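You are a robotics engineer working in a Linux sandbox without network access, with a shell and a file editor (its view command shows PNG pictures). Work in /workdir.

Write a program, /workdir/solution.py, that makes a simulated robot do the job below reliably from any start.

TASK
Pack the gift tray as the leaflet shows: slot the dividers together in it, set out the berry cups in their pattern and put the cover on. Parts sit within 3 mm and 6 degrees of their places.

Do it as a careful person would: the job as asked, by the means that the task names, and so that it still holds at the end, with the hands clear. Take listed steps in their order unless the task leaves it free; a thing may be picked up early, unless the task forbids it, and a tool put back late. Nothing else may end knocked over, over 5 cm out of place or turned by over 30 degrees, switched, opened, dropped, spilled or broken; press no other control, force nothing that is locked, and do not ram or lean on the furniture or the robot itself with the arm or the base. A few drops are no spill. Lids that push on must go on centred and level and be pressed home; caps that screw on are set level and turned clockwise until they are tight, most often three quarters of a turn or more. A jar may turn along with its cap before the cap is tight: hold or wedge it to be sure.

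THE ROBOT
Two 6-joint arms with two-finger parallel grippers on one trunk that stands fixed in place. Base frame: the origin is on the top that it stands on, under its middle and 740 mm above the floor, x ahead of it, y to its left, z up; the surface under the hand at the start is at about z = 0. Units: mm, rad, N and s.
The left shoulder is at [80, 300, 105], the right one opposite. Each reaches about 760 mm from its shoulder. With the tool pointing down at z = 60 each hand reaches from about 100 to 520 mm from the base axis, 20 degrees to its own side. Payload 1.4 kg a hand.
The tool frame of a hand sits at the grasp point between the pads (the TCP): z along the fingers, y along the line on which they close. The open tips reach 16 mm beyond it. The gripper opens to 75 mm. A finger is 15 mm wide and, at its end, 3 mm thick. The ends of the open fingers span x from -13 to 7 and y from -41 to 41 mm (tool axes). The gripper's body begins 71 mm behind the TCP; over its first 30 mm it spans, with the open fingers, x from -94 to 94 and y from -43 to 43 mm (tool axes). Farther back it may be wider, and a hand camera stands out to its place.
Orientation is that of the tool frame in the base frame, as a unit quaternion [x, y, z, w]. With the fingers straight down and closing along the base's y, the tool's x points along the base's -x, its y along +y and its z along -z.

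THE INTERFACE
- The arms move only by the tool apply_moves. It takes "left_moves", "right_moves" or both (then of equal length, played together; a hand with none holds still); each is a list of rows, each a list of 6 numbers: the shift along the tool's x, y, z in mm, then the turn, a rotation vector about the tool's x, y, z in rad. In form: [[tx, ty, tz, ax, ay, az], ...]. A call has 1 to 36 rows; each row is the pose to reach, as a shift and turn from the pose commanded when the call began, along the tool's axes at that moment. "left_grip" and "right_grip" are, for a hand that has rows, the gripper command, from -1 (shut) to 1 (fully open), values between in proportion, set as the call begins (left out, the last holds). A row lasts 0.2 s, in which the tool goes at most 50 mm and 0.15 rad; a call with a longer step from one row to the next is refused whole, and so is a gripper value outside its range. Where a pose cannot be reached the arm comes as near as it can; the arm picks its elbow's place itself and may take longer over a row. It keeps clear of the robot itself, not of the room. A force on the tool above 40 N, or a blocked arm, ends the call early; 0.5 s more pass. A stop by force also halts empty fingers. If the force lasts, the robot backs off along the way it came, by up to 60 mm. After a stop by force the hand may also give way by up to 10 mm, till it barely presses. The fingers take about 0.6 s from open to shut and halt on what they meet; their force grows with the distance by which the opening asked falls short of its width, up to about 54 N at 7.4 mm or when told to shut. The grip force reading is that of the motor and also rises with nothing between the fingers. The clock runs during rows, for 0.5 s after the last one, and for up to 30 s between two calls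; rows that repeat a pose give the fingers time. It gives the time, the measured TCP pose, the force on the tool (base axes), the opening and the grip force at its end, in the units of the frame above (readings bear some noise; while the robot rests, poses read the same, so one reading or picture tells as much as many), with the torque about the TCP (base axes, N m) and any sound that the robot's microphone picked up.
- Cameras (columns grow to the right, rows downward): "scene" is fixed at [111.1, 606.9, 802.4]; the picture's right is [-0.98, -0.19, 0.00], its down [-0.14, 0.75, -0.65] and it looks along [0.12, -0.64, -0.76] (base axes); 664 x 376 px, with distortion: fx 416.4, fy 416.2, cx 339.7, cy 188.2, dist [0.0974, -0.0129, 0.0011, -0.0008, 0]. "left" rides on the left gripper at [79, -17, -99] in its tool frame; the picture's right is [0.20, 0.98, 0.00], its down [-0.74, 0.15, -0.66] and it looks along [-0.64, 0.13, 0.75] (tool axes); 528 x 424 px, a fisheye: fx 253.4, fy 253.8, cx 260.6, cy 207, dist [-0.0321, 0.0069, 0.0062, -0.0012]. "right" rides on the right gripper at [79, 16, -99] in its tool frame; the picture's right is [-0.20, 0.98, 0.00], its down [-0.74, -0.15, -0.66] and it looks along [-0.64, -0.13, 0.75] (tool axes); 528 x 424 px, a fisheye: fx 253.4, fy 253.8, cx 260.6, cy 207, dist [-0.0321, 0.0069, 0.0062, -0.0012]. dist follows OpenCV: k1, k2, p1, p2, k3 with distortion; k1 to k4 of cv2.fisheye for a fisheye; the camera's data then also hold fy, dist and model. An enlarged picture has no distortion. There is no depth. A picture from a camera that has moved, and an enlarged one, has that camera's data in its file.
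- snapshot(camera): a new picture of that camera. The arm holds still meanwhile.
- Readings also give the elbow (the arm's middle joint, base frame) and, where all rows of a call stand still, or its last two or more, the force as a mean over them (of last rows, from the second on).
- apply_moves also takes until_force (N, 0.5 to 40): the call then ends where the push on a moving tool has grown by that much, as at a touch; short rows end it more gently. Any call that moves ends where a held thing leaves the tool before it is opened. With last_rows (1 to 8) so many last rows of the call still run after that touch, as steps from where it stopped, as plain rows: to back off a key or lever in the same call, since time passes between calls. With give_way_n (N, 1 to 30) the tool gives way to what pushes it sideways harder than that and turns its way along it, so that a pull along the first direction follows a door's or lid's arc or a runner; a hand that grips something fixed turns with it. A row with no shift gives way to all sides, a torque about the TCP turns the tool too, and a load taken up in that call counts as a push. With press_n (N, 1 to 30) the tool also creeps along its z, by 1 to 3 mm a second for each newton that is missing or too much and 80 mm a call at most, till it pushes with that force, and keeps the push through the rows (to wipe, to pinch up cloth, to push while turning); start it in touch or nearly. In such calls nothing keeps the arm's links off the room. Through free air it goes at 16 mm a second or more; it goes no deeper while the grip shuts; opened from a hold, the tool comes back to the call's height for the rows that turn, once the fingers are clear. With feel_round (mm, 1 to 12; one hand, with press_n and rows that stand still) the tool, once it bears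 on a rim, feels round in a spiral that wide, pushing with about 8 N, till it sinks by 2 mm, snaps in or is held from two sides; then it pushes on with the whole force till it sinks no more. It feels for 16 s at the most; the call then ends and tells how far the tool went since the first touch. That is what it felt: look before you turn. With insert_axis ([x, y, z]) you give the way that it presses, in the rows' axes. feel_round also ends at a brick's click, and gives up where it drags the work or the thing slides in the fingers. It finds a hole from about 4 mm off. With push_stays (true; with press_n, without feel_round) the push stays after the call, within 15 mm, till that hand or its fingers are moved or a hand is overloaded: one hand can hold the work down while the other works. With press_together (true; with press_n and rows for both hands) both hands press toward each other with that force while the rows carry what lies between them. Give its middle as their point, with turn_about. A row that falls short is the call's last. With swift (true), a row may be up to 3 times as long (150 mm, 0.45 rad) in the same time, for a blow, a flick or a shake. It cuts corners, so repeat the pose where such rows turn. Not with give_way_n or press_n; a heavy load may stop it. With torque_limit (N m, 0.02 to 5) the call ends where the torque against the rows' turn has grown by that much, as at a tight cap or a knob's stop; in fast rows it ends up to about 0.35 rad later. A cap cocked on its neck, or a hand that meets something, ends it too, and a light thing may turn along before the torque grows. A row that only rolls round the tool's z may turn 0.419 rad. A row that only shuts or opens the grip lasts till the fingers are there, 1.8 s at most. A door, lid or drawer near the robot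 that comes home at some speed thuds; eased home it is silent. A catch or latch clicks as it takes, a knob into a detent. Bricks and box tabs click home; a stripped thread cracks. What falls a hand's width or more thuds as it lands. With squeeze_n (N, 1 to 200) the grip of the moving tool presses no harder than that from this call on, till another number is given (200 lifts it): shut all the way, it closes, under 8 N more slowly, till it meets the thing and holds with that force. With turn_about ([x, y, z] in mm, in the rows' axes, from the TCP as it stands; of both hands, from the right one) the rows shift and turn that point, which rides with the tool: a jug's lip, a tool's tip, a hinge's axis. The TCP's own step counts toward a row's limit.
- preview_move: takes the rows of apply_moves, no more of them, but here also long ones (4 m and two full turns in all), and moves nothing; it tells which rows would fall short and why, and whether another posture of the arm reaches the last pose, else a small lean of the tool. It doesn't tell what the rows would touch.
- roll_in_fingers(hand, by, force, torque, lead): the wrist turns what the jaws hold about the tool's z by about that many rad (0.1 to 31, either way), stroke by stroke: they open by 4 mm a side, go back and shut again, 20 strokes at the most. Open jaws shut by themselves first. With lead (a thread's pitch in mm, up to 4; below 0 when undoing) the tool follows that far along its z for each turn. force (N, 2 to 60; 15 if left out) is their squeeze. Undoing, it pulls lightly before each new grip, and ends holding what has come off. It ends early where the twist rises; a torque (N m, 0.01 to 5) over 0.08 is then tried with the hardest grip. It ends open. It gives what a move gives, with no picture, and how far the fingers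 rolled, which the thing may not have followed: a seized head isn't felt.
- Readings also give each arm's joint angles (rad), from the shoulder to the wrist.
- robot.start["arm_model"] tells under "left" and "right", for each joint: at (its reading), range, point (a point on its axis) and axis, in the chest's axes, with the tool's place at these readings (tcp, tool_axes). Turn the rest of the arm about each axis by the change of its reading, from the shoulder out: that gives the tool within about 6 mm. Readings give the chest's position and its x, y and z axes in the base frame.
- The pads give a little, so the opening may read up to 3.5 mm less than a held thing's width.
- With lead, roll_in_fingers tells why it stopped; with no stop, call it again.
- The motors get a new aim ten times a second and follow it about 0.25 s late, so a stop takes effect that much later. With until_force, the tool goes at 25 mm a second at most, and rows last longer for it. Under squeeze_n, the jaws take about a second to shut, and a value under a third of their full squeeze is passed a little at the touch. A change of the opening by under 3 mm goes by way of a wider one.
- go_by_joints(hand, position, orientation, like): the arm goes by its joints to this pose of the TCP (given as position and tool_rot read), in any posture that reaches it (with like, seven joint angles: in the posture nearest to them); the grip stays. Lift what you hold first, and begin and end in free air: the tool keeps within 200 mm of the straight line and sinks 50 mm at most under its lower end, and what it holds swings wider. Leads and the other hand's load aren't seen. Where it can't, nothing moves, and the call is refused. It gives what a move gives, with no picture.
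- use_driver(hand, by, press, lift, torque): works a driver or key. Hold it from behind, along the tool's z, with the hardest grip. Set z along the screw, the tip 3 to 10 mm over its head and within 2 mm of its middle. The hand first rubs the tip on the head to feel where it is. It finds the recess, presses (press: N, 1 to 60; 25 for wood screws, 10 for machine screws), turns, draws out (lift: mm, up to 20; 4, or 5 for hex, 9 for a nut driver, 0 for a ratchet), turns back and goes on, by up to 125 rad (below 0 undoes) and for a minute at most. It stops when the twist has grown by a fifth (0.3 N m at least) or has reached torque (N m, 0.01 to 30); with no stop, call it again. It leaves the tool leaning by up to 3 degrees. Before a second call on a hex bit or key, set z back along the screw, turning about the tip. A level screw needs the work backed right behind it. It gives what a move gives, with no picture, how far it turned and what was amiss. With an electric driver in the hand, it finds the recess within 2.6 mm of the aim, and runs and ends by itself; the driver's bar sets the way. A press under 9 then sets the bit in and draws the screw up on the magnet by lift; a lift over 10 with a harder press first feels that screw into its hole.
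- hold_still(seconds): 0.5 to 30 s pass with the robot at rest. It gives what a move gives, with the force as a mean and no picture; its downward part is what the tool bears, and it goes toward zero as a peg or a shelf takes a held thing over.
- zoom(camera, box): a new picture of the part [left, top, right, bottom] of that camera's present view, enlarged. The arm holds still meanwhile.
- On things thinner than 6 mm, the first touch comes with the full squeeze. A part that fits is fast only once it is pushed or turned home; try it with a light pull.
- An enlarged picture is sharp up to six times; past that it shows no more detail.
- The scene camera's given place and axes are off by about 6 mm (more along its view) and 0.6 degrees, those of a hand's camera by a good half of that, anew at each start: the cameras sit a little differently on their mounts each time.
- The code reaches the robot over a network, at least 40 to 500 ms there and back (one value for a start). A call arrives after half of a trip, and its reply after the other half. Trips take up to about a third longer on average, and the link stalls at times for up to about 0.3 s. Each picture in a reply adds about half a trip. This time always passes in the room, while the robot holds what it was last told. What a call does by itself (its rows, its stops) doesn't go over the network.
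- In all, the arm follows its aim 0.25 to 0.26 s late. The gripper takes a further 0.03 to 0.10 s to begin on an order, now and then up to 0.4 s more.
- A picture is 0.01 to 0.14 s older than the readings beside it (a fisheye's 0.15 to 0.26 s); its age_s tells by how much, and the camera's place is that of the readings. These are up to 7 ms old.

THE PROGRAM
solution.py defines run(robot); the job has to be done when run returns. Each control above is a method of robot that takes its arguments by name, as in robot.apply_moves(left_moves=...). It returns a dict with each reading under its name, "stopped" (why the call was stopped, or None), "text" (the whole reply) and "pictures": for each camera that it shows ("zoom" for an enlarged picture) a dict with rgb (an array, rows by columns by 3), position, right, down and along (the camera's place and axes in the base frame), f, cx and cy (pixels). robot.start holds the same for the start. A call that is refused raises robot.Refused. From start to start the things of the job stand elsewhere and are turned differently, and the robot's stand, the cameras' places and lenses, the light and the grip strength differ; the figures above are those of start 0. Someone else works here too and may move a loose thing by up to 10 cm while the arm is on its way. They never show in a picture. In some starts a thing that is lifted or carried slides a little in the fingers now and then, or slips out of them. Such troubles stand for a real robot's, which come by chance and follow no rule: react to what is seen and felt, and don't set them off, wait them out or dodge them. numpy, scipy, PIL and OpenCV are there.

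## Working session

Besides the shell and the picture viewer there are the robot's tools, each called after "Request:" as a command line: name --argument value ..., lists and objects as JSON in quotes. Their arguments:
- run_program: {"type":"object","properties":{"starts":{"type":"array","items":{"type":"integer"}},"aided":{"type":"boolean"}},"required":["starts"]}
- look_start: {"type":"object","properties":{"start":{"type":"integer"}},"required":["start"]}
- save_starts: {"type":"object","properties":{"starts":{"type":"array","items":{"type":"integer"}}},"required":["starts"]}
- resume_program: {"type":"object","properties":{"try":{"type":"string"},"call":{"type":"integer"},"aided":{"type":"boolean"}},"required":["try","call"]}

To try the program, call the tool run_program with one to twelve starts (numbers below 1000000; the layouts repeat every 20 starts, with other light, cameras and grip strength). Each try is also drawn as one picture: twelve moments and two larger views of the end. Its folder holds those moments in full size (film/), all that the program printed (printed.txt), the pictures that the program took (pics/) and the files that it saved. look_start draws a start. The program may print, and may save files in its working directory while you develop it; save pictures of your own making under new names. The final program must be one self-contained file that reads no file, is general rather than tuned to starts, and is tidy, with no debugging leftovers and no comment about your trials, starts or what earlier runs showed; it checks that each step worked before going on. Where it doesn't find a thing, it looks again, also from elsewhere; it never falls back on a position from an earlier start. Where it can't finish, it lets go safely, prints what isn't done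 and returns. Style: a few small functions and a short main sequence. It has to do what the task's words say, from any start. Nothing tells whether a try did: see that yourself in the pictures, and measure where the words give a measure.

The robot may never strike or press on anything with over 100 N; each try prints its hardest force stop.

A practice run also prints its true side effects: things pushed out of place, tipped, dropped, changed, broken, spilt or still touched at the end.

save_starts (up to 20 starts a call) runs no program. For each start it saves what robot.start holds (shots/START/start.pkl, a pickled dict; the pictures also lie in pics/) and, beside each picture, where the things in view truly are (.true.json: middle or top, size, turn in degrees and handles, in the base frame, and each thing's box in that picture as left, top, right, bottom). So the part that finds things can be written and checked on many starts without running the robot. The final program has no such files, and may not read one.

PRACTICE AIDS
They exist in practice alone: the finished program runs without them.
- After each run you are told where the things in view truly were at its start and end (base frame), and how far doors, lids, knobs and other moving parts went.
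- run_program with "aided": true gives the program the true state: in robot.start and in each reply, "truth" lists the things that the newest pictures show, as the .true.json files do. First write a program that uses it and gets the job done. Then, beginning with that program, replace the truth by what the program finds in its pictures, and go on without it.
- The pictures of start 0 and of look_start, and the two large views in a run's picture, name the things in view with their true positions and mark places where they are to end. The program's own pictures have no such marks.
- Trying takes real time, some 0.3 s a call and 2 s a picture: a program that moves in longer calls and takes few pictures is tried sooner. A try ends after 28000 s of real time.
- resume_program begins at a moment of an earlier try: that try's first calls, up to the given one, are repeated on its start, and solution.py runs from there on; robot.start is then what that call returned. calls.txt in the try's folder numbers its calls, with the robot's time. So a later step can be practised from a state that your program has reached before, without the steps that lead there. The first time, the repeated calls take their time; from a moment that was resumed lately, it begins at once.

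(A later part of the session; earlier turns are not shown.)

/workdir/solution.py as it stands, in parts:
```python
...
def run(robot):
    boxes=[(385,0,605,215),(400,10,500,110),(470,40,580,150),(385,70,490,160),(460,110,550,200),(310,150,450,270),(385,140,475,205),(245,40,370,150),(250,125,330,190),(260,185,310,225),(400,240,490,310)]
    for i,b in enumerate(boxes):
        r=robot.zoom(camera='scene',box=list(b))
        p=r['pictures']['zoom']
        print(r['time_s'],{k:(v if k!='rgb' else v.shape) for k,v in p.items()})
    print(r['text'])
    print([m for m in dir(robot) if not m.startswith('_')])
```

```bash
cd /workdir; sed -i "s/print(r\['time_s'\],/print(list(r),/" solution.py; cat solution.py
```

```text
import numpy as np
from PIL import Image
def run(robot):
    boxes=[(385,0,605,215),(400,10,500,110),(470,40,580,150),(385,70,490,160),(460,110,550,200),(310,150,450,270),(385,140,475,205),(245,40,370,150),(250,125,330,190),(260,185,310,225),(400,240,490,310)]
    for i,b in enumerate(boxes):
        r=robot.zoom(camera='scene',box=list(b))
        p=r['pictures']['zoom']
        print(list(r),{k:(v if k!='rgb' else v.shape) for k,v in p.items()})
    print(r['text'])
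    print([m for m in dir(robot) if not m.startswith('_')])
```

Request:
run_program --starts '[2]'

```text
start 2: the program ran to its end; ended at 7 s after 11 calls; force stops 0; side effects: none; picture: runs/004_start2/film.png
truly, at the start (base frame, mm): divider strip middle [215.0, 335.0, 26.0], turned -90.0 degrees; divider strip middle [260.0, 335.0, 26.0], turned -90.0 degrees; divider strip middle [430.0, 80.0, 26.0], turned -90.0 degrees; divider strip middle [475.0, 80.0, 26.0], turned -90.0 degrees; berry cup middle [308.0, -169.0, 37.0], turned -108.0 degrees; berry cup middle [422.0, -228.0, 37.0], turned 22.0 degrees; berry cup middle [130.0, 9.0, 25.0], turned -17.0 degrees; berry cup middle [258.0, -249.0, 37.0], turned -17.0 degrees; berry cup middle [129.0, 220.0, 19.0], turned -97.0 degrees; berry cup middle [416.0, -312.0, 25.0], turned 126.0 degrees; berry cup middle [134.0, -117.0, 25.0], turned -71.0 degrees; berry cup middle [460.0, -67.0, 37.0], turned -77.0 degrees; berry cup middle [215.0, -135.0, 37.0], turned -23.0 degrees; gift cover middle [400.0, 432.0, 56.0], turned 96.0 degrees; gift tray parts board middle [340.0, 80.0, 12.0], turned -90.0 degrees; gift tray middle [290.0, 80.0, 29.0], turned -90.0 degrees
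truly, at the end (base frame, mm): divider strip middle [215.0, 335.0, 26.0], turned -90.0 degrees; divider strip middle [260.0, 335.0, 26.0], turned -90.0 degrees; divider strip middle [430.0, 80.0, 26.0], turned -90.0 degrees; divider strip middle [475.0, 80.0, 26.0], turned -90.0 degrees; berry cup middle [308.0, -169.0, 37.0], turned -108.0 degrees; berry cup middle [422.0, -228.0, 37.0], turned 22.0 degrees; berry cup middle [130.0, 9.0, 25.0], turned -17.0 degrees; berry cup middle [258.0, -249.0, 37.0], turned -17.0 degrees; berry cup middle [129.0, 220.0, 19.0], turned -97.0 degrees; berry cup middle [416.0, -312.0, 25.0], turned 126.0 degrees; berry cup middle [134.0, -117.0, 25.0], turned -71.0 degrees; berry cup middle [460.0, -67.0, 37.0], turned -77.0 degrees; berry cup middle [215.0, -135.0, 37.0], turned -23.0 degrees; gift cover middle [400.0, 432.0, 56.0], turned 96.0 degrees; gift tray parts board middle [340.0, 80.0, 12.0], turned -90.0 degrees; gift tray middle [290.0, 80.0, 29.0], turned -90.0 degrees
 'cx': -76.4, 'cy': 494.4, 'age_s': 0.078, 'rgb': (377, 664, 3)}
['stopped', 'text', '4.21 times; it has an f, cx and cy of its own', 'pictures'] {'position': array([-185.9, -370.7,  945.9]), 'right': array([ 0.778 , -0.6283,  0.    ]), 'down': array([-0.5004, -0.6197, -0.6046]), 'along': array([ 0.3799,  0.4704, -0.7965]), 'f': 2078.4, 'cx': -355.8, 'cy': 327.3, 'age_s': 0.086, 'rgb': (377, 664, 3)}
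['stopped', 'text', '3.15 times; it has an f, cx and cy of its own', 'pictures'] {'position': array([-185.9, -370.7,  945.9]), 'right': array([ 0.778 , -0.6283,  0.    ]), 'down': array([-0.5004, -0.6197, -0.6046]), 'along': array([ 0.3799,  0.4704, -0.7965]), 'f': 1553.3, 'cx': 205.7, 'cy': 120.0, 'age_s': 0.086, 'rgb': (377, 664, 3)}
['stopped', 'text', '5.80 times; it has an f, cx and cy of its own', 'pictures'] {'position': array([-185.9, -370.7,  945.9]), 'right': array([ 0.778 , -0.6283,  0.    ]), 'down': array([-0.5004, -0.6197, -0.6046]), 'along': array([ 0.3799,  0.4704, -0.7965]), 'f': 2860.6, 'cx': -189.1, 'cy': 279.3, 'age_s': 0.096, 'rgb': (377, 664, 3)}
['stopped', 'text', '3.45 times; it has an f, cx and cy of its own', 'pictures'] {'position': array([-185.9, -370.7,  945.9]), 'right': array([ 0.778 , -0.6283,  0.    ]), 'down': array([-0.5004, -0.6197, -0.6046]), 'along': array([ 0.3799,  0.4704, -0.7965]), 'f': 1704.3, 'cx': 442.4, 'cy': 508.1, 'age_s': 0.057, 'rgb': (377, 664, 3)}
['stopped', 'text', '5.80 times; it has an f, cx and cy of its own', 'pictures'] {'position': array([-185.9, -370.7,  945.9]), 'right': array([ 0.778 , -0.6283,  0.    ]), 'down': array([-0.5004, -0.6197, -0.6046]), 'along': array([ 0.3799,  0.4704, -0.7965]), 'f': 2860.6, 'cx': 618.9, 'cy': 366.1, 'age_s': 0.06, 'rgb': (377, 664, 3)}
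['stopped', 'text', '9.41 times; it has an f, cx and cy of its own', 'pictures'] {'position': array([-185.9, -370.7,  945.9]), 'right': array([ 0.778 , -0.6283,  0.    ]), 'down': array([-0.5004, -0.6197, -0.6046]), 'along': array([ 0.3799,  0.4704, -0.7965]), 'f': 4641.4, 'cx': 845.2, 'cy': 30.4, 'age_s': 0.098, 'rgb': (377, 664, 3)}
['stopped', 'text', '5.42 times; it has an f, cx and cy of its own', 'pictures'] {'position': array([-185.9, -370.7,  945.9]), 'right': array([ 0.778 , -0.6283,  0.    ]), 'down': array([-0.5004, -0.6197, -0.6046]), 'along': array([ 0.3799,  0.4704, -0.7965]), 'f': 2671.8, 'cx': -233.5, 'cy': -277.8, 'age_s': 0.061, 'rgb': (377, 664, 3)}
5.42 times; it has an f, cx and cy of its own
['Refused', 'start']
```

```bash
cd /workdir; ls runs/004_start2 runs/004_start2/*; cat runs/004_start2/calls.txt | head; cat > mont.py <<'E'
import sys
from PIL import Image, ImageDraw
def mont(files,out,cols=2,scale=1.0):
    ims=[Image.open(f).convert('RGB') for f in files]
    w=int(max(i.width for i in ims)*scale);h=int(max(i.height for i in ims)*scale)
    W=Image.new('RGB',(w*cols,h*((len(ims)+cols-1)//cols)))
    for k,(i,f) in enumerate(zip(ims,files)):
        i=i.resize((int(i.width*scale),int(i.height*scale)),Image.LANCZOS)
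        ImageDraw.Draw(i).text((2,2),f.split('/')[-1],fill=(255,255,0))
        W.paste(i,((k%cols)*w,(k//cols)*h))
    W.save(out)
if __name__=='__main__':
    mont(sys.argv[3:],'m.png',int(sys.argv[1]),float(sys.argv[2]))
E
python mont.py 3 1 runs/004_start2/pics/*zoom*.png
```

```text
runs/004_start2/calls.txt
runs/004_start2/film.png
runs/004_start2/printed.txt
runs/004_start2/solution.py

runs/004_start2:
calls.txt
film
film.png
pics
printed.txt
solution.py

runs/004_start2/film:
00_0s.png
01_0s.png
02_0s.png
03_6s.png
04_6s.png
05_6s.png
06_6s.png
07_6s.png
08_6s.png
09_7s.png
10_7s.png
11_7s.png

runs/004_start2/pics:
000_left.json
000_left.png
000_right.json
000_right.png
000_scene.json
000_scene.png
001_zoom.json
001_zoom.png
002_zoom.json
002_zoom.png
003_zoom.json
003_zoom.png
004_zoom.json
004_zoom.png
005_zoom.json
005_zoom.png
006_zoom.json
006_zoom.png
007_zoom.json
007_zoom.png
008_zoom.json
008_zoom.png
009_zoom.json
009_zoom.png
011_zoom.json
011_zoom.png
012_zoom.json
012_zoom.png
1 0.3 s zoom
2 0.9 s zoom
3 1.7 s zoom
4 2.3 s zoom
5 2.9 s zoom
6 3.5 s zoom
7 4.2 s zoom
8 4.9 s zoom
9 5.6 s zoom
10 6.2 s zoom
```

View /workdir/m.png

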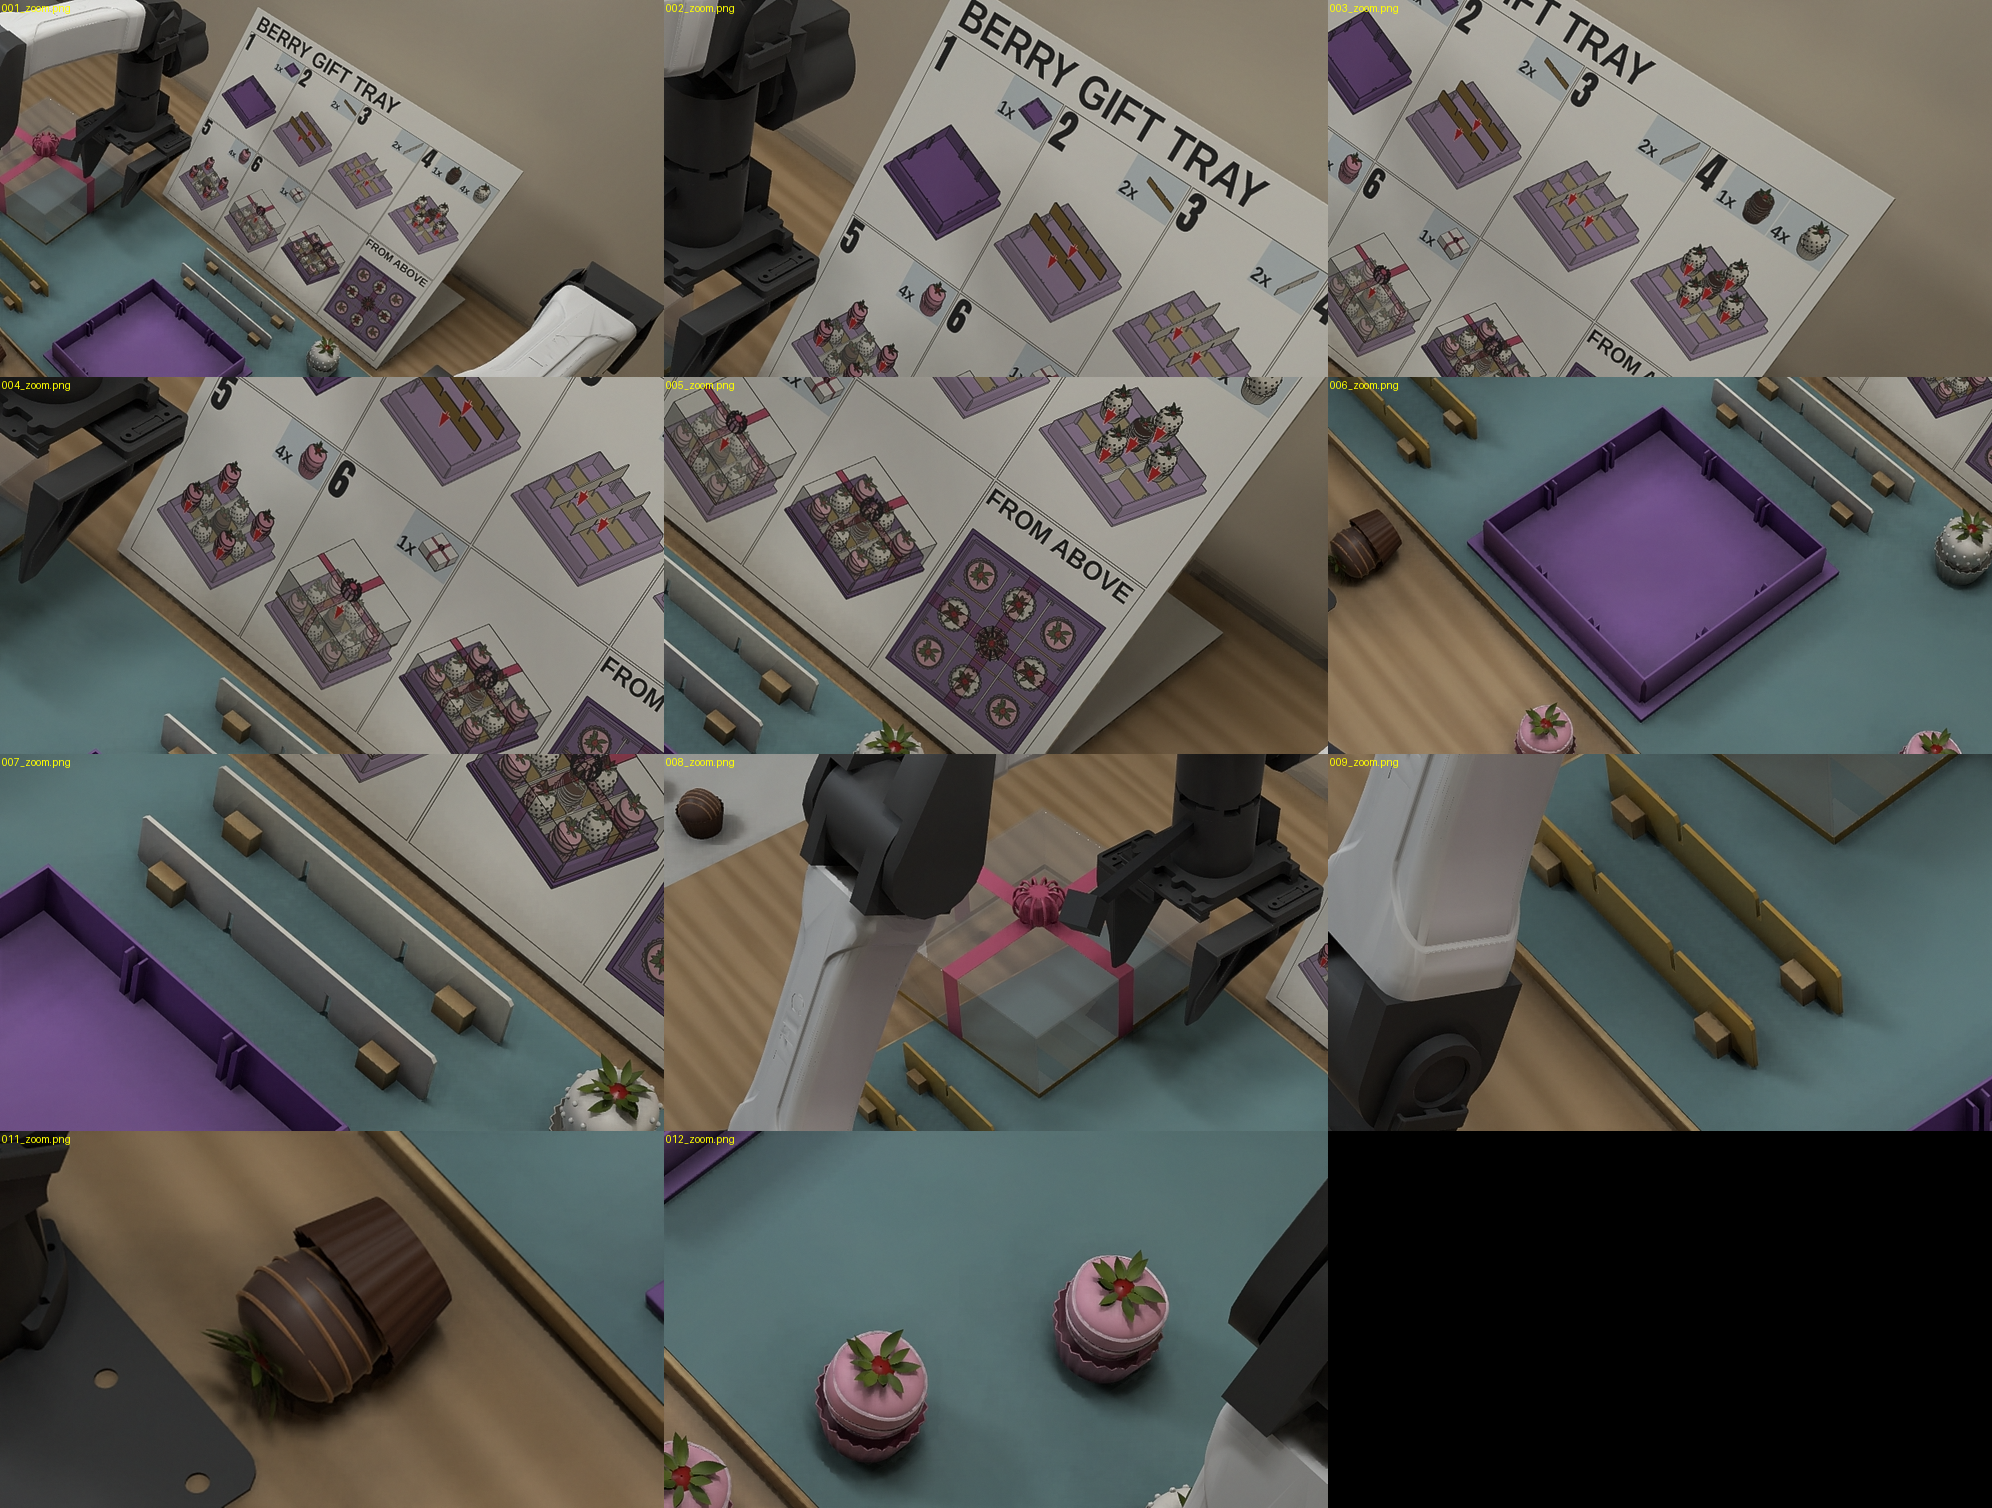

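Request:
run_program --starts '[2]'

```text
start 2: the program ran to its end; ended at 27 s after 22 calls; force stops 0; side effects: none; picture: runs/005_start2/film.png
truly, at the start (base frame, mm): divider strip middle [215.0, 335.0, 26.0], turned -90.0 degrees; divider strip middle [260.0, 335.0, 26.0], turned -90.0 degrees; divider strip middle [430.0, 80.0, 26.0], turned -90.0 degrees; divider strip middle [475.0, 80.0, 26.0], turned -90.0 degrees; berry cup middle [308.0, -169.0, 37.0], turned -108.0 degrees; berry cup middle [422.0, -228.0, 37.0], turned 22.0 degrees; berry cup middle [130.0, 9.0, 25.0], turned -17.0 degrees; berry cup middle [258.0, -249.0, 37.0], turned -17.0 degrees; berry cup middle [129.0, 220.0, 19.0], turned -97.0 degrees; berry cup middle [416.0, -312.0, 25.0], turned 126.0 degrees; berry cup middle [134.0, -117.0, 25.0], turned -71.0 degrees; berry cup middle [460.0, -67.0, 37.0], turned -77.0 degrees; berry cup middle [215.0, -135.0, 37.0], turned -23.0 degrees; gift cover middle [400.0, 432.0, 56.0], turned 96.0 degrees; gift tray parts board middle [340.0, 80.0, 12.0], turned -90.0 degrees; gift tray middle [290.0, 80.0, 29.0], turned -90.0 degrees
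truly, at the end (base frame, mm): divider strip middle [215.0, 335.0, 26.0], turned -90.0 degrees; divider strip middle [260.0, 335.0, 26.0], turned -90.0 degrees; divider strip middle [430.0, 80.0, 26.0], turned -90.0 degrees; divider strip middle [475.0, 80.0, 26.0], turned -90.0 degrees; berry cup middle [308.0, -169.0, 37.0], turned -108.0 degrees; berry cup middle [422.0, -228.0, 37.0], turned 22.0 degrees; berry cup middle [130.0, 9.0, 25.0], turned -17.0 degrees; berry cup middle [258.0, -249.0, 37.0], turned -17.0 degrees; berry cup middle [129.0, 220.0, 19.0], turned -97.0 degrees; berry cup middle [416.0, -312.0, 25.0], turned 126.0 degrees; berry cup middle [134.0, -117.0, 25.0], turned -71.0 degrees; berry cup middle [460.0, -67.0, 37.0], turned -77.0 degrees; berry cup middle [215.0, -135.0, 37.0], turned -23.0 degrees; gift cover middle [400.0, 432.0, 56.0], turned 96.0 degrees; gift tray middle [290.0, 80.0, 29.0], turned -90.0 degrees; gift tray parts board middle [340.0, 80.0, 12.0], turned -90.0 degrees
0.5] [] None
left t 21.2 real 0.5 err [ 1.5 -0.1 -1.3] [ 0.11 -0.11  0.  ] F [-0.6, -0.9, -0.2] [] None
left t 22.4 real 0.4 err [ 0.5 -0.5 -1. ] [ 0.11 -0.11 -0.11] F [0.0, 0.2, -1.2] [] None
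0.9764912128448486 time_s: 24.4
left_position: [302.6, 81.5, 90.9]
left_tool_rot: [0.001, 1.0, 0.001, 0.001]
left_force: [-0.2, -0.1, -0.5]
left_mean force: [-0.39, 0.36, -0.29]
left_ft_torque: [0.0, 0.0, 0.01]
left_width: 75.2
left_gripper_force: 0.2
left_joint angles: [0.653, 0.346, 0.0, 1.555, 1.243, 1.574, 0.651]
left_elbow: [149.5, 232.9, 354.7]
right_position: [397.9, -295.3, 125.1]
right_tool_rot: [0.0, 1.0, 0.003, -0.006]
right_force: [0.1, 0.4, 0.2]
right_mean force: [-0.03, 0.15, 0.15]
right_ft_torque: [0.02, 0.0, -0.02]
right_width: 75.1
right_gripper_force: 0.1
right_joint angles: [0.009, 0.443, 0.0, 1.283, 1.428, 1.564, 0.01]
right_elbow: [190.5, -300.3, 344.2]
chest position: [-0.0, -0.1, 105.0]
chest axes: [[1.0, 0.0, 0.0], [0.0, 1.0, 0.0], [0.0, 0.0, 1.0]]
0.9011650085449219 taken ['stopped', 'text', 'taken', 'pictures']
{'stopped': None, 'text': 'left hand would fall short: row 2 (row 2: joint 4 at its end (1 is at the shoulder); short by 446.0 mm and 0.0 rad; no clear posture reaches the last pose from here)', 'left hand would fall short': 'row 2 (row 2: joint 4 at its end (1 is at the shoulder); short by 446.0 mm and 0.0 rad; no clear posture reaches the last pose from here)', 'pictures': {}}
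0.746546745300293 time_s: 27.2
left_position: [254.2, 331.1, 119.3]
left_tool_rot: [0.002, 1.0, 0.007, 0.002]
left_force: [2.5, -0.1, 0.9]
left_ft_torque: [0.03, -0.01, 0.04]
left_width: 75.2
left_gripper_force: 0.0
left_joint angles: [-0.119, -0.127, 0.0, 1.967, 1.297, 1.585, -0.122]
left_elbow: [44.0, 299.6, 369.5]
right_position: [397.9, -295.1, 125.1]
right_tool_rot: [0.0, 1.0, 0.003, -0.006]
right_force: [0.7, 0.4, -0.3]
right_ft_torque: [0.03, -0.02, -0.01]
right_width: 75.1
right_gripper_force: 0.1
right_joint angles: [0.01, 0.443, 0.0, 1.283, 1.428, 1.564, 0.01]
right_elbow: [190.5, -300.3, 344.2]
chest position: [-0.0, -0.1, 105.0]
chest axes: [[1.0, 0.0001, 0.0], [-0.0001, 1.0, 0.0], [0.0, 0.0, 1.0]] ['stopped', 'text', 'time_s', 'left_position', 'left_tool_rot', 'left_force', 'left_ft_torque', 'left_width', 'left_gripper_force', 'left_joint angles', 'left_elbow', 'right_position', 'right_tool_rot', 'right_force', 'right_ft_torque', 'right_width', 'right_gripper_force', 'right_joint angles', 'right_elbow', 'chest position', 'chest axes', 'pictures']
```

```bash
cd /workdir; head -48 runs/005_start2/printed.txt | cut -c1-300; ls runs/005_start2/pics; python mont.py 2 1.5 runs/005_start2/pics/0[0-9][1-9]_*.png runs/005_start2/pics/0[1-9]0_*.png 2>/dev/null || python mont.py 2 1.5 $(ls runs/005_start2/pics/*.png | tail -n +4)
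```

```text
/workdir/runs/005_start2 ['.link', 'solution.py', 'printed.txt', 'pics'] True
left t 1.2 real 0.7 err [  6.2  -4.6 -49.6] [-0.34  0.    0.  ] F [-2.7, 0.4, -1.6] [] None
time_s: 1.2
left_position: [396.2, 295.4, 150.4]
left_tool_rot: [0.0, 1.0, -0.003, 0.0]
left_force: [-2.7, 0.4, -1.6]
left_ft_torque: [0.01, -0.04, 0.01]
left_width: 75.2
left_gripper_force: 0.0
left_joint angles: [0.009, 0.44, 0.0, 1.185, 1.517, 1.564, 0.009]
left_elbow: [189.0, 299.2, 345.0]
left hand out of reach, approached as far as the arm can: row 2 (row 2: joint 4 at its end (1 is at the shoulder); short by 18.0 mm and 0.0 rad)
right_position: [398.0, -295.2, 125.1]
right_tool_rot: [0.0, 1.0, 0.003, -0.006]
right_force: [0.4, 1.1, 0.2]
right_ft_torque: [-0.03, -0.01, 0.0]
right_width: 75.1
right_gripper_force: 0.0
right_joint angles: [0.009, 0.443, 0.0, 1.283, 1.428, 1.564, 0.01]
right_elbow: [190.5, -300.3, 344.2]
left joints allow a turn about the tool's z of: [2.094, -2.094]
chest position: [-0.0, -0.1, 105.0]
chest axes: [[1.0, 0.0, 0.0], [0.0, 1.0, 0.0], [0.0, 0.0, 1.0]]
left t 3.4 real 0.8 err [-3.4  1.5  4.7] [-0.92 -0.23 -0.23] F [0.3, 0.1, 0.5] [] None
left t 4.7 real 0.5 err [-0.8  1.1 -2.2] [0.46 0.46 0.11] F [-2.8, 1.8, -2.1] [] None
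left t 5.8 real 0.4 err [ 1.2  0.1 -0.2] [0.23 0.   0.  ] F [-1.4, 1.4, -1.5] [] None
left t 7.3 real 1.2 err [ 0.3 -0.9 -1.5] [0.69 0.69 0.  ] F [3.1, -1.2, 0.4] [] None
left t 8.7 real 0.6 err [ 0.3  0.1 -0.8] [0.23 0.23 0.23] F [2.9, -2.5, 1.1] [] None
left t 9.9 real 0.6 err [-0.6  0.3  0.5] [-0.23 -0.34 -0.11] F [0.7, 0.2, 0.0] [] None
left t 11.0 real 0.5 err [-0.7  1.1  0.5] [-0.11 -0.34  0.11] F [-0.2, 0.2, -0.7] [] None
1.2403500080108643 {'position': array([220.3,  64.6, 189.2]), 'right': array([-0.2047,  0.9788, -0.0029]), 'down': array([0.7337, 0.1554, 0.6614]), 'along': array([ 0.6478,  0.1333, -0.75  ]), 'f': 428.9, 'cx': 265.4, 'cy': 268.4, 'age_s': 0.218, 'rgb': (528, 528, 3)}
left t 12.8 real 0.5 err [-0.7 -0.6  0.6] [-0.11 -0.34  0.11] F [-1.5, 0.4, -1.0] [] None
left t 13.9 real 0.6 err [ 1.2 -0.7  2.4] [-0.11 -0.23 -0.23] F [-1.8, 1.0, -0.5] [] None
left t 15.2 real 0.5 err [ 1.6 -1.2  2.4] [-0.23 -0.34 -0.23] F [0.5, 0.1, 0.1] [] None
left t 16.3 real 0.5 err [-0.8  0.1  0.3] [-0.11  0.11  0.11] F [-0.4, 0.1, 0.6] [] None
left t 17.5 real 0.9 err [-0.9  0.2  0.1] [0.   0.11 0.11] F [-0.2, 0.4, -0.1] [] None
left t 18.8 real 0.5 err [-0.7  0.4  0. ] [0.   0.11 0.11] F [-0.2, 0.7, 0.1] [] None
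left t 19.9 real 0.5 err [-0.9  0.9 -2.5] [0.11 0.34 0.11] F [-2.0, 0.5, 0.5] [] None
left t 21.2 real 0.5 err [ 1.5 -0.1 -1.3] [ 0.11 -0.11  0.  ] F [-0.6, -0.9, -0.2] [] None
left t 22.4 real 0.4 err [ 0.5 -0.5 -1. ] [ 0.11 -0.11 -0.11] F [0.0, 0.2, -1.2] [] None
0.9764912128448486 time_s: 24.4
left_position: [302.6, 81.5, 90.9]
left_tool_rot: [0.001, 1.0, 0.001, 0.001]
left_force: [-0.2, -0.1, -0.5]
left_mean force: [-0.39, 0.36, -0.29]
left_ft_torque: [0.0, 0.0, 0.01]
left_width: 75.2
left_gripper_force: 0.2
000_left.json
000_left.png
000_right.json
000_right.png
000_scene.json
000_scene.png
011_zoom.json
011_zoom.png
024_left.json
024_left.png
```

View /workdir/m.png

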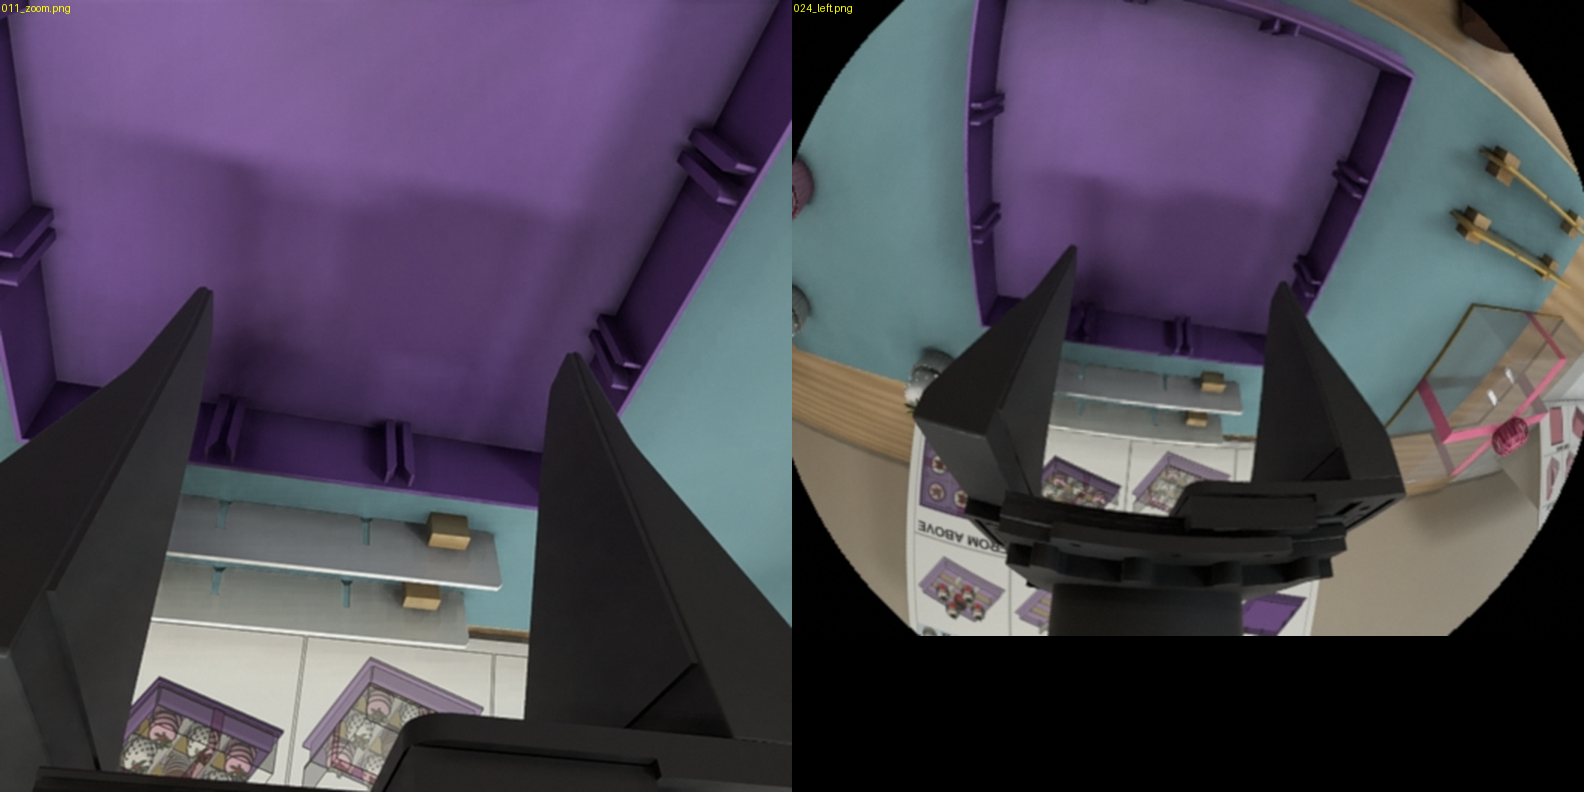

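```bash
mkdir -p /workdir/dev; cd /workdir; cat > dev/geo.py <<'E'
import numpy as np, cv2, json, pickle
from scipy.spatial.transform import Rotation as Rot
DOWN=np.diag([-1.,1,-1])
def rv(w): return cv2.Rodrigues(np.asarray(w,float))[0]
def lg(R): return Rot.from_matrix(R).as_rotvec()
def Rz(a): return rv([0,0,np.radians(a)])
def Ry(a): return rv([0,np.radians(a),0])
def Rx(a): return rv([np.radians(a),0,0])
def H(p=(0,0,0),R=np.eye(3)):
    T=np.eye(4);T[:3,:3]=R;T[:3,3]=p;return T
inv=np.linalg.inv
def ap(T,P): return np.asarray(P,float)@T[:3,:3].T+T[:3,3]
def orth(R):
    u,_,v=np.linalg.svd(R);return u@v
def camT(p): return H(p['position'],orth(np.array([p['right'],p['down'],p['along']],float).T))
def proj(p,X):
    X=np.asarray(X,float);x,y,z=X[...,0],X[...,1],X[...,2]
    m=p.get('model');k=p.get('dist')
    if m=='fisheye':
        r=np.hypot(x,y)+1e-12;t=np.arctan2(r,z);t2=t*t
        s=t*(1+t2*(k[0]+t2*(k[1]+t2*(k[2]+t2*k[3]))))/r
        a,b=x*s,y*s
    else:
        z=np.maximum(z,1e-3);a,b=x/z,y/z
        if m=='radial':
            r2=a*a+b*b;s=1+r2*(k[0]+r2*(k[1]+r2*k[4]))
            a,b=a*s+2*k[2]*a*b+k[3]*(r2+2*a*a),b*s+k[2]*(r2+2*b*b)+2*k[3]*a*b
    return np.stack([p['f']*a+p['cx'],p.get('fy',p['f'])*b+p['cy']],-1)
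def ray(p,uv):
    uv=np.asarray(uv,float);a=(uv[...,0]-p['cx'])/p['f'];b=(uv[...,1]-p['cy'])/p.get('fy',p['f'])
    m=p.get('model');k=p.get('dist')
    if m=='fisheye':
        r=np.hypot(a,b)+1e-12;t=r.copy()
        for _ in range(8):
            t2=t*t;t=r/(1+t2*(k[0]+t2*(k[1]+t2*(k[2]+t2*k[3]))))
        return np.stack([a/r*np.sin(t),b/r*np.sin(t),np.cos(t)],-1)
    if m=='radial':
        a0,b0=a,b
        for _ in range(10):
            r2=a*a+b*b;s=1+r2*(k[0]+r2*(k[1]+r2*k[4]))
            a,b=(a0-2*k[2]*a*b-k[3]*(r2+2*a*a))/s,(b0-k[2]*(r2+2*b*b)-2*k[3]*a*b)/s
    d=np.stack([a,b,np.ones_like(a)],-1);return d/np.linalg.norm(d,axis=-1,keepdims=True)
def onplane(p,T,uv,z):
    d=ray(p,uv)@T[:3,:3].T;return T[:3,3]+d*((z-T[2,3])/d[...,2])[...,None]
class Kin:
    def __init__(s,m,chest=(0,0,105.)):
        J=[0,1,3,4,5,6];s.J=J
        s.at=np.array(m['at'])[J];s.rng=np.array(m['range'])[J]
        s.pt=np.array(m['point'])[J]+chest;s.ax=np.array(m['axis'])[J];s.ax/=np.linalg.norm(s.ax,axis=1)[:,None]
        s.T0=H(np.array(m['tcp'])+chest,orth(np.array(m['tool_axes']).T))
    def fk(s,q,jac=False):
        T=np.eye(4);A=[];P=[]
        for a,p,d in zip(s.ax,s.pt,q-s.at):
            A.append(T[:3,:3]@a);P.append(ap(T,p));R=rv(a*d);T=T@H(p-R@p,R)
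        T=T@s.T0
        if not jac: return T
        A=np.array(A);P=np.array(P)
        return T,np.r_[np.cross(A,T[:3,3]-P).T,A.T],P
    def ik(s,G,q):
        q=q.copy()
        for _ in range(40):
            T,J,_=s.fk(q,True);e=np.r_[G[:3,3]-T[:3,3],lg(G[:3,:3]@T[:3,:3].T)]
            d=np.linalg.lstsq(J,e,rcond=None)[0];m=abs(d).max()
            q+=d*min(1,.4/max(m,1e-9))
            if m<1e-6:return q
        return None
def load(f):
    from PIL import Image
    p=json.load(open(f[:-4]+'.json'));p['rgb']=np.array(Image.open(f).convert('RGB'));return p
E
cat > dev/bot.py <<'E'
from geo import *
import time
class Bot:
    def __init__(s,robot):
        s.r=robot;s.st=robot.start;s.log=[];s.cmd={}
    def pose(s,h):
        r=s.st; return H(r[h+'_position'],Rot.from_quat(r[h+'_tool_rot']).as_matrix())
    def q(s,h): return np.array(s.st[h+'_joint angles'])[[0,1,3,4,5,6]]
    def jump(s,h,G):
        s.st=s.r.go_by_joints(hand=h,position=list(map(float,G[:3,3])),orientation=list(map(float,Rot.from_matrix(G[:3,:3]).as_quat())));s.cmd[h]=G.copy();s.rec(h)
    def rec(s,h):
        s.log.append(dict(kind='move',h=h,cmd=s.cmd[h].copy(),T=s.pose(h),q=s.q(h),t=s.st['time_s'],F=s.st[h+'_force'],text=s.st['text']))
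    def path(s,h,Gs,**kw):
        C=s.cmd[h];rows=[]
        for G in Gs:
            D=inv(C)@G;rows.append([float(x) for x in np.r_[D[:3,3],lg(D[:3,:3])]])
        s.st=s.r.apply_moves(**{h+'_moves':rows},**kw);s.cmd[h]=Gs[-1].copy();s.rec(h)
        if 'reach' in s.st['text'] or s.st['stopped']: print('!!',s.st['stopped'],[l for l in s.st['text'].split('\n') if 'reach' in l])
    def move(s,h,G,step=40,hold=0,**kw):
        C=s.cmd[h];d=G[:3,3]-C[:3,3];w=lg(G[:3,:3]@C[:3,:3].T)
        n=int(max(1,np.ceil(np.linalg.norm(d)/step),np.ceil(np.linalg.norm(w)/0.12)))
        s.path(h,[H(C[:3,3]+d*f,rv(w*f)@C[:3,:3]) for f in np.minimum(1,np.arange(1,n+hold+1)/n)],**kw)
    def snap(s,h,box=None,tag=''):
        p=s.r.snapshot(camera=h)['pictures'][h] if box is None else s.r.zoom(camera=h,box=[int(x) for x in box])['pictures']['zoom']
        e=dict(kind='pic',h=h,p=p,tag=tag)
        if h!='scene': e.update(T=s.pose(h),q=s.q(h),w=s.st[h+'_width'],cmd=s.cmd.get(h))
        s.log.append(e);return p
    def save(s):
        pickle.dump(dict(log=s.log,start=s.r.start),open('log.pkl','wb'))
E
cat > solution.py <<'E'
import sys; sys.path.insert(0,'/workdir/dev')
from bot import *
def run(robot):
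    b=Bot(robot);h='left'
    b.jump(h,H([390,290,140],DOWN))
    def zoomat(P,half,tag):
        p=b.snap(h) if b.log[-1]['kind']!='pic' else [e for e in b.log if e['kind']=='pic' and e['p'].get('model')=='fisheye'][-1]['p']
        uv=proj(p,ap(inv(camT(p)),P));b.snap(h,[max(0,uv[0]-half),max(0,uv[1]-half),min(527,uv[0]+half),min(423,uv[1]+half)],tag)
    b.move(h,H([300,80,140],DOWN),hold=2);b.snap(h)
    b.move(h,H([310,80,70],DOWN),hold=2)
    zoomat([375,80,35],55,'far ribs');zoomat([262,165,35],45,'left rib');zoomat([262,-5,35],45,'right rib')
    b.move(h,H([340,120,70],DOWN),hold=2)
    zoomat([262,165,35],45,'left rib');zoomat([430,130,26],55,'white')
    b.move(h,H([320,120,80],Rz(90)@DOWN),hold=2)
    zoomat([318,165,35],35,'rib');zoomat([375,108,35],35,'rib')
    b.move(h,H([330,250,130],DOWN),hold=2);b.snap(h)
    b.move(h,H([250,300,100],DOWN),hold=2)
    zoomat([260,290,26],60,'gold');zoomat([400,432,80],70,'cover')
    b.move(h,H([350,150,160],Ry(-20)@DOWN),hold=2)
    b.move(h,H([380,80,240],Ry(-50)@DOWN),hold=2)
    b.snap(h);zoomat([600,80,150],110,'leaf')
    b.move(h,H([330,80,160],Ry(-10)@DOWN),hold=2)
    for bx in [(330,70,430,170)]: b.snap('scene',bx)
    b.save()
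E
```

```text
(no output)
```

Request:
run_program --starts '[2]'

```text
start 2: the program ran to its end; ended at 37 s after 28 calls; force stops 0; side effects: none; picture: runs/006_start2/film.png
truly, at the start (base frame, mm): divider strip middle [215.0, 335.0, 26.0], turned -90.0 degrees; divider strip middle [260.0, 335.0, 26.0], turned -90.0 degrees; divider strip middle [430.0, 80.0, 26.0], turned -90.0 degrees; divider strip middle [475.0, 80.0, 26.0], turned -90.0 degrees; berry cup middle [308.0, -169.0, 37.0], turned -108.0 degrees; berry cup middle [422.0, -228.0, 37.0], turned 22.0 degrees; berry cup middle [130.0, 9.0, 25.0], turned -17.0 degrees; berry cup middle [258.0, -249.0, 37.0], turned -17.0 degrees; berry cup middle [129.0, 220.0, 19.0], turned -97.0 degrees; berry cup middle [416.0, -312.0, 25.0], turned 126.0 degrees; berry cup middle [134.0, -117.0, 25.0], turned -71.0 degrees; berry cup middle [460.0, -67.0, 37.0], turned -77.0 degrees; berry cup middle [215.0, -135.0, 37.0], turned -23.0 degrees; gift cover middle [400.0, 432.0, 56.0], turned 96.0 degrees; gift tray parts board middle [340.0, 80.0, 12.0], turned -90.0 degrees; gift tray middle [290.0, 80.0, 29.0], turned -90.0 degrees
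truly, at the end (base frame, mm): divider strip middle [215.0, 335.0, 26.0], turned -90.0 degrees; divider strip middle [260.0, 335.0, 26.0], turned -90.0 degrees; divider strip middle [430.0, 80.0, 26.0], turned -90.0 degrees; divider strip middle [475.0, 80.0, 26.0], turned -90.0 degrees; berry cup middle [308.0, -169.0, 37.0], turned -108.0 degrees; berry cup middle [422.0, -228.0, 37.0], turned 22.0 degrees; berry cup middle [130.0, 9.0, 25.0], turned -17.0 degrees; berry cup middle [258.0, -249.0, 37.0], turned -17.0 degrees; berry cup middle [129.0, 220.0, 19.0], turned -97.0 degrees; berry cup middle [416.0, -312.0, 25.0], turned 126.0 degrees; berry cup middle [134.0, -117.0, 25.0], turned -71.0 degrees; berry cup middle [460.0, -67.0, 37.0], turned -77.0 degrees; berry cup middle [215.0, -135.0, 37.0], turned -23.0 degrees; gift cover middle [400.0, 432.0, 56.0], turned 96.0 degrees; gift tray middle [290.0, 80.0, 29.0], turned -90.0 degrees; gift tray parts board middle [340.0, 80.0, 12.0], turned -90.0 degrees
```

```bash
cd /workdir; python mont.py 3 1.15 $(ls runs/006_start2/pics/*zoom.png | head -9); ls runs/006_start2/pics/*.png | xargs -n1 basename | tr '\n' ' '
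```

```text
000_left.png 000_right.png 000_scene.png 003_left.png 006_left.png 007_zoom.png 008_zoom.png 009_zoom.png 011_left.png 013_zoom.png 014_zoom.png 017_left.png 018_zoom.png 019_zoom.png 022_left.png 024_left.png 025_zoom.png 026_zoom.png 030_left.png 031_zoom.png 034_zoom.png 
```

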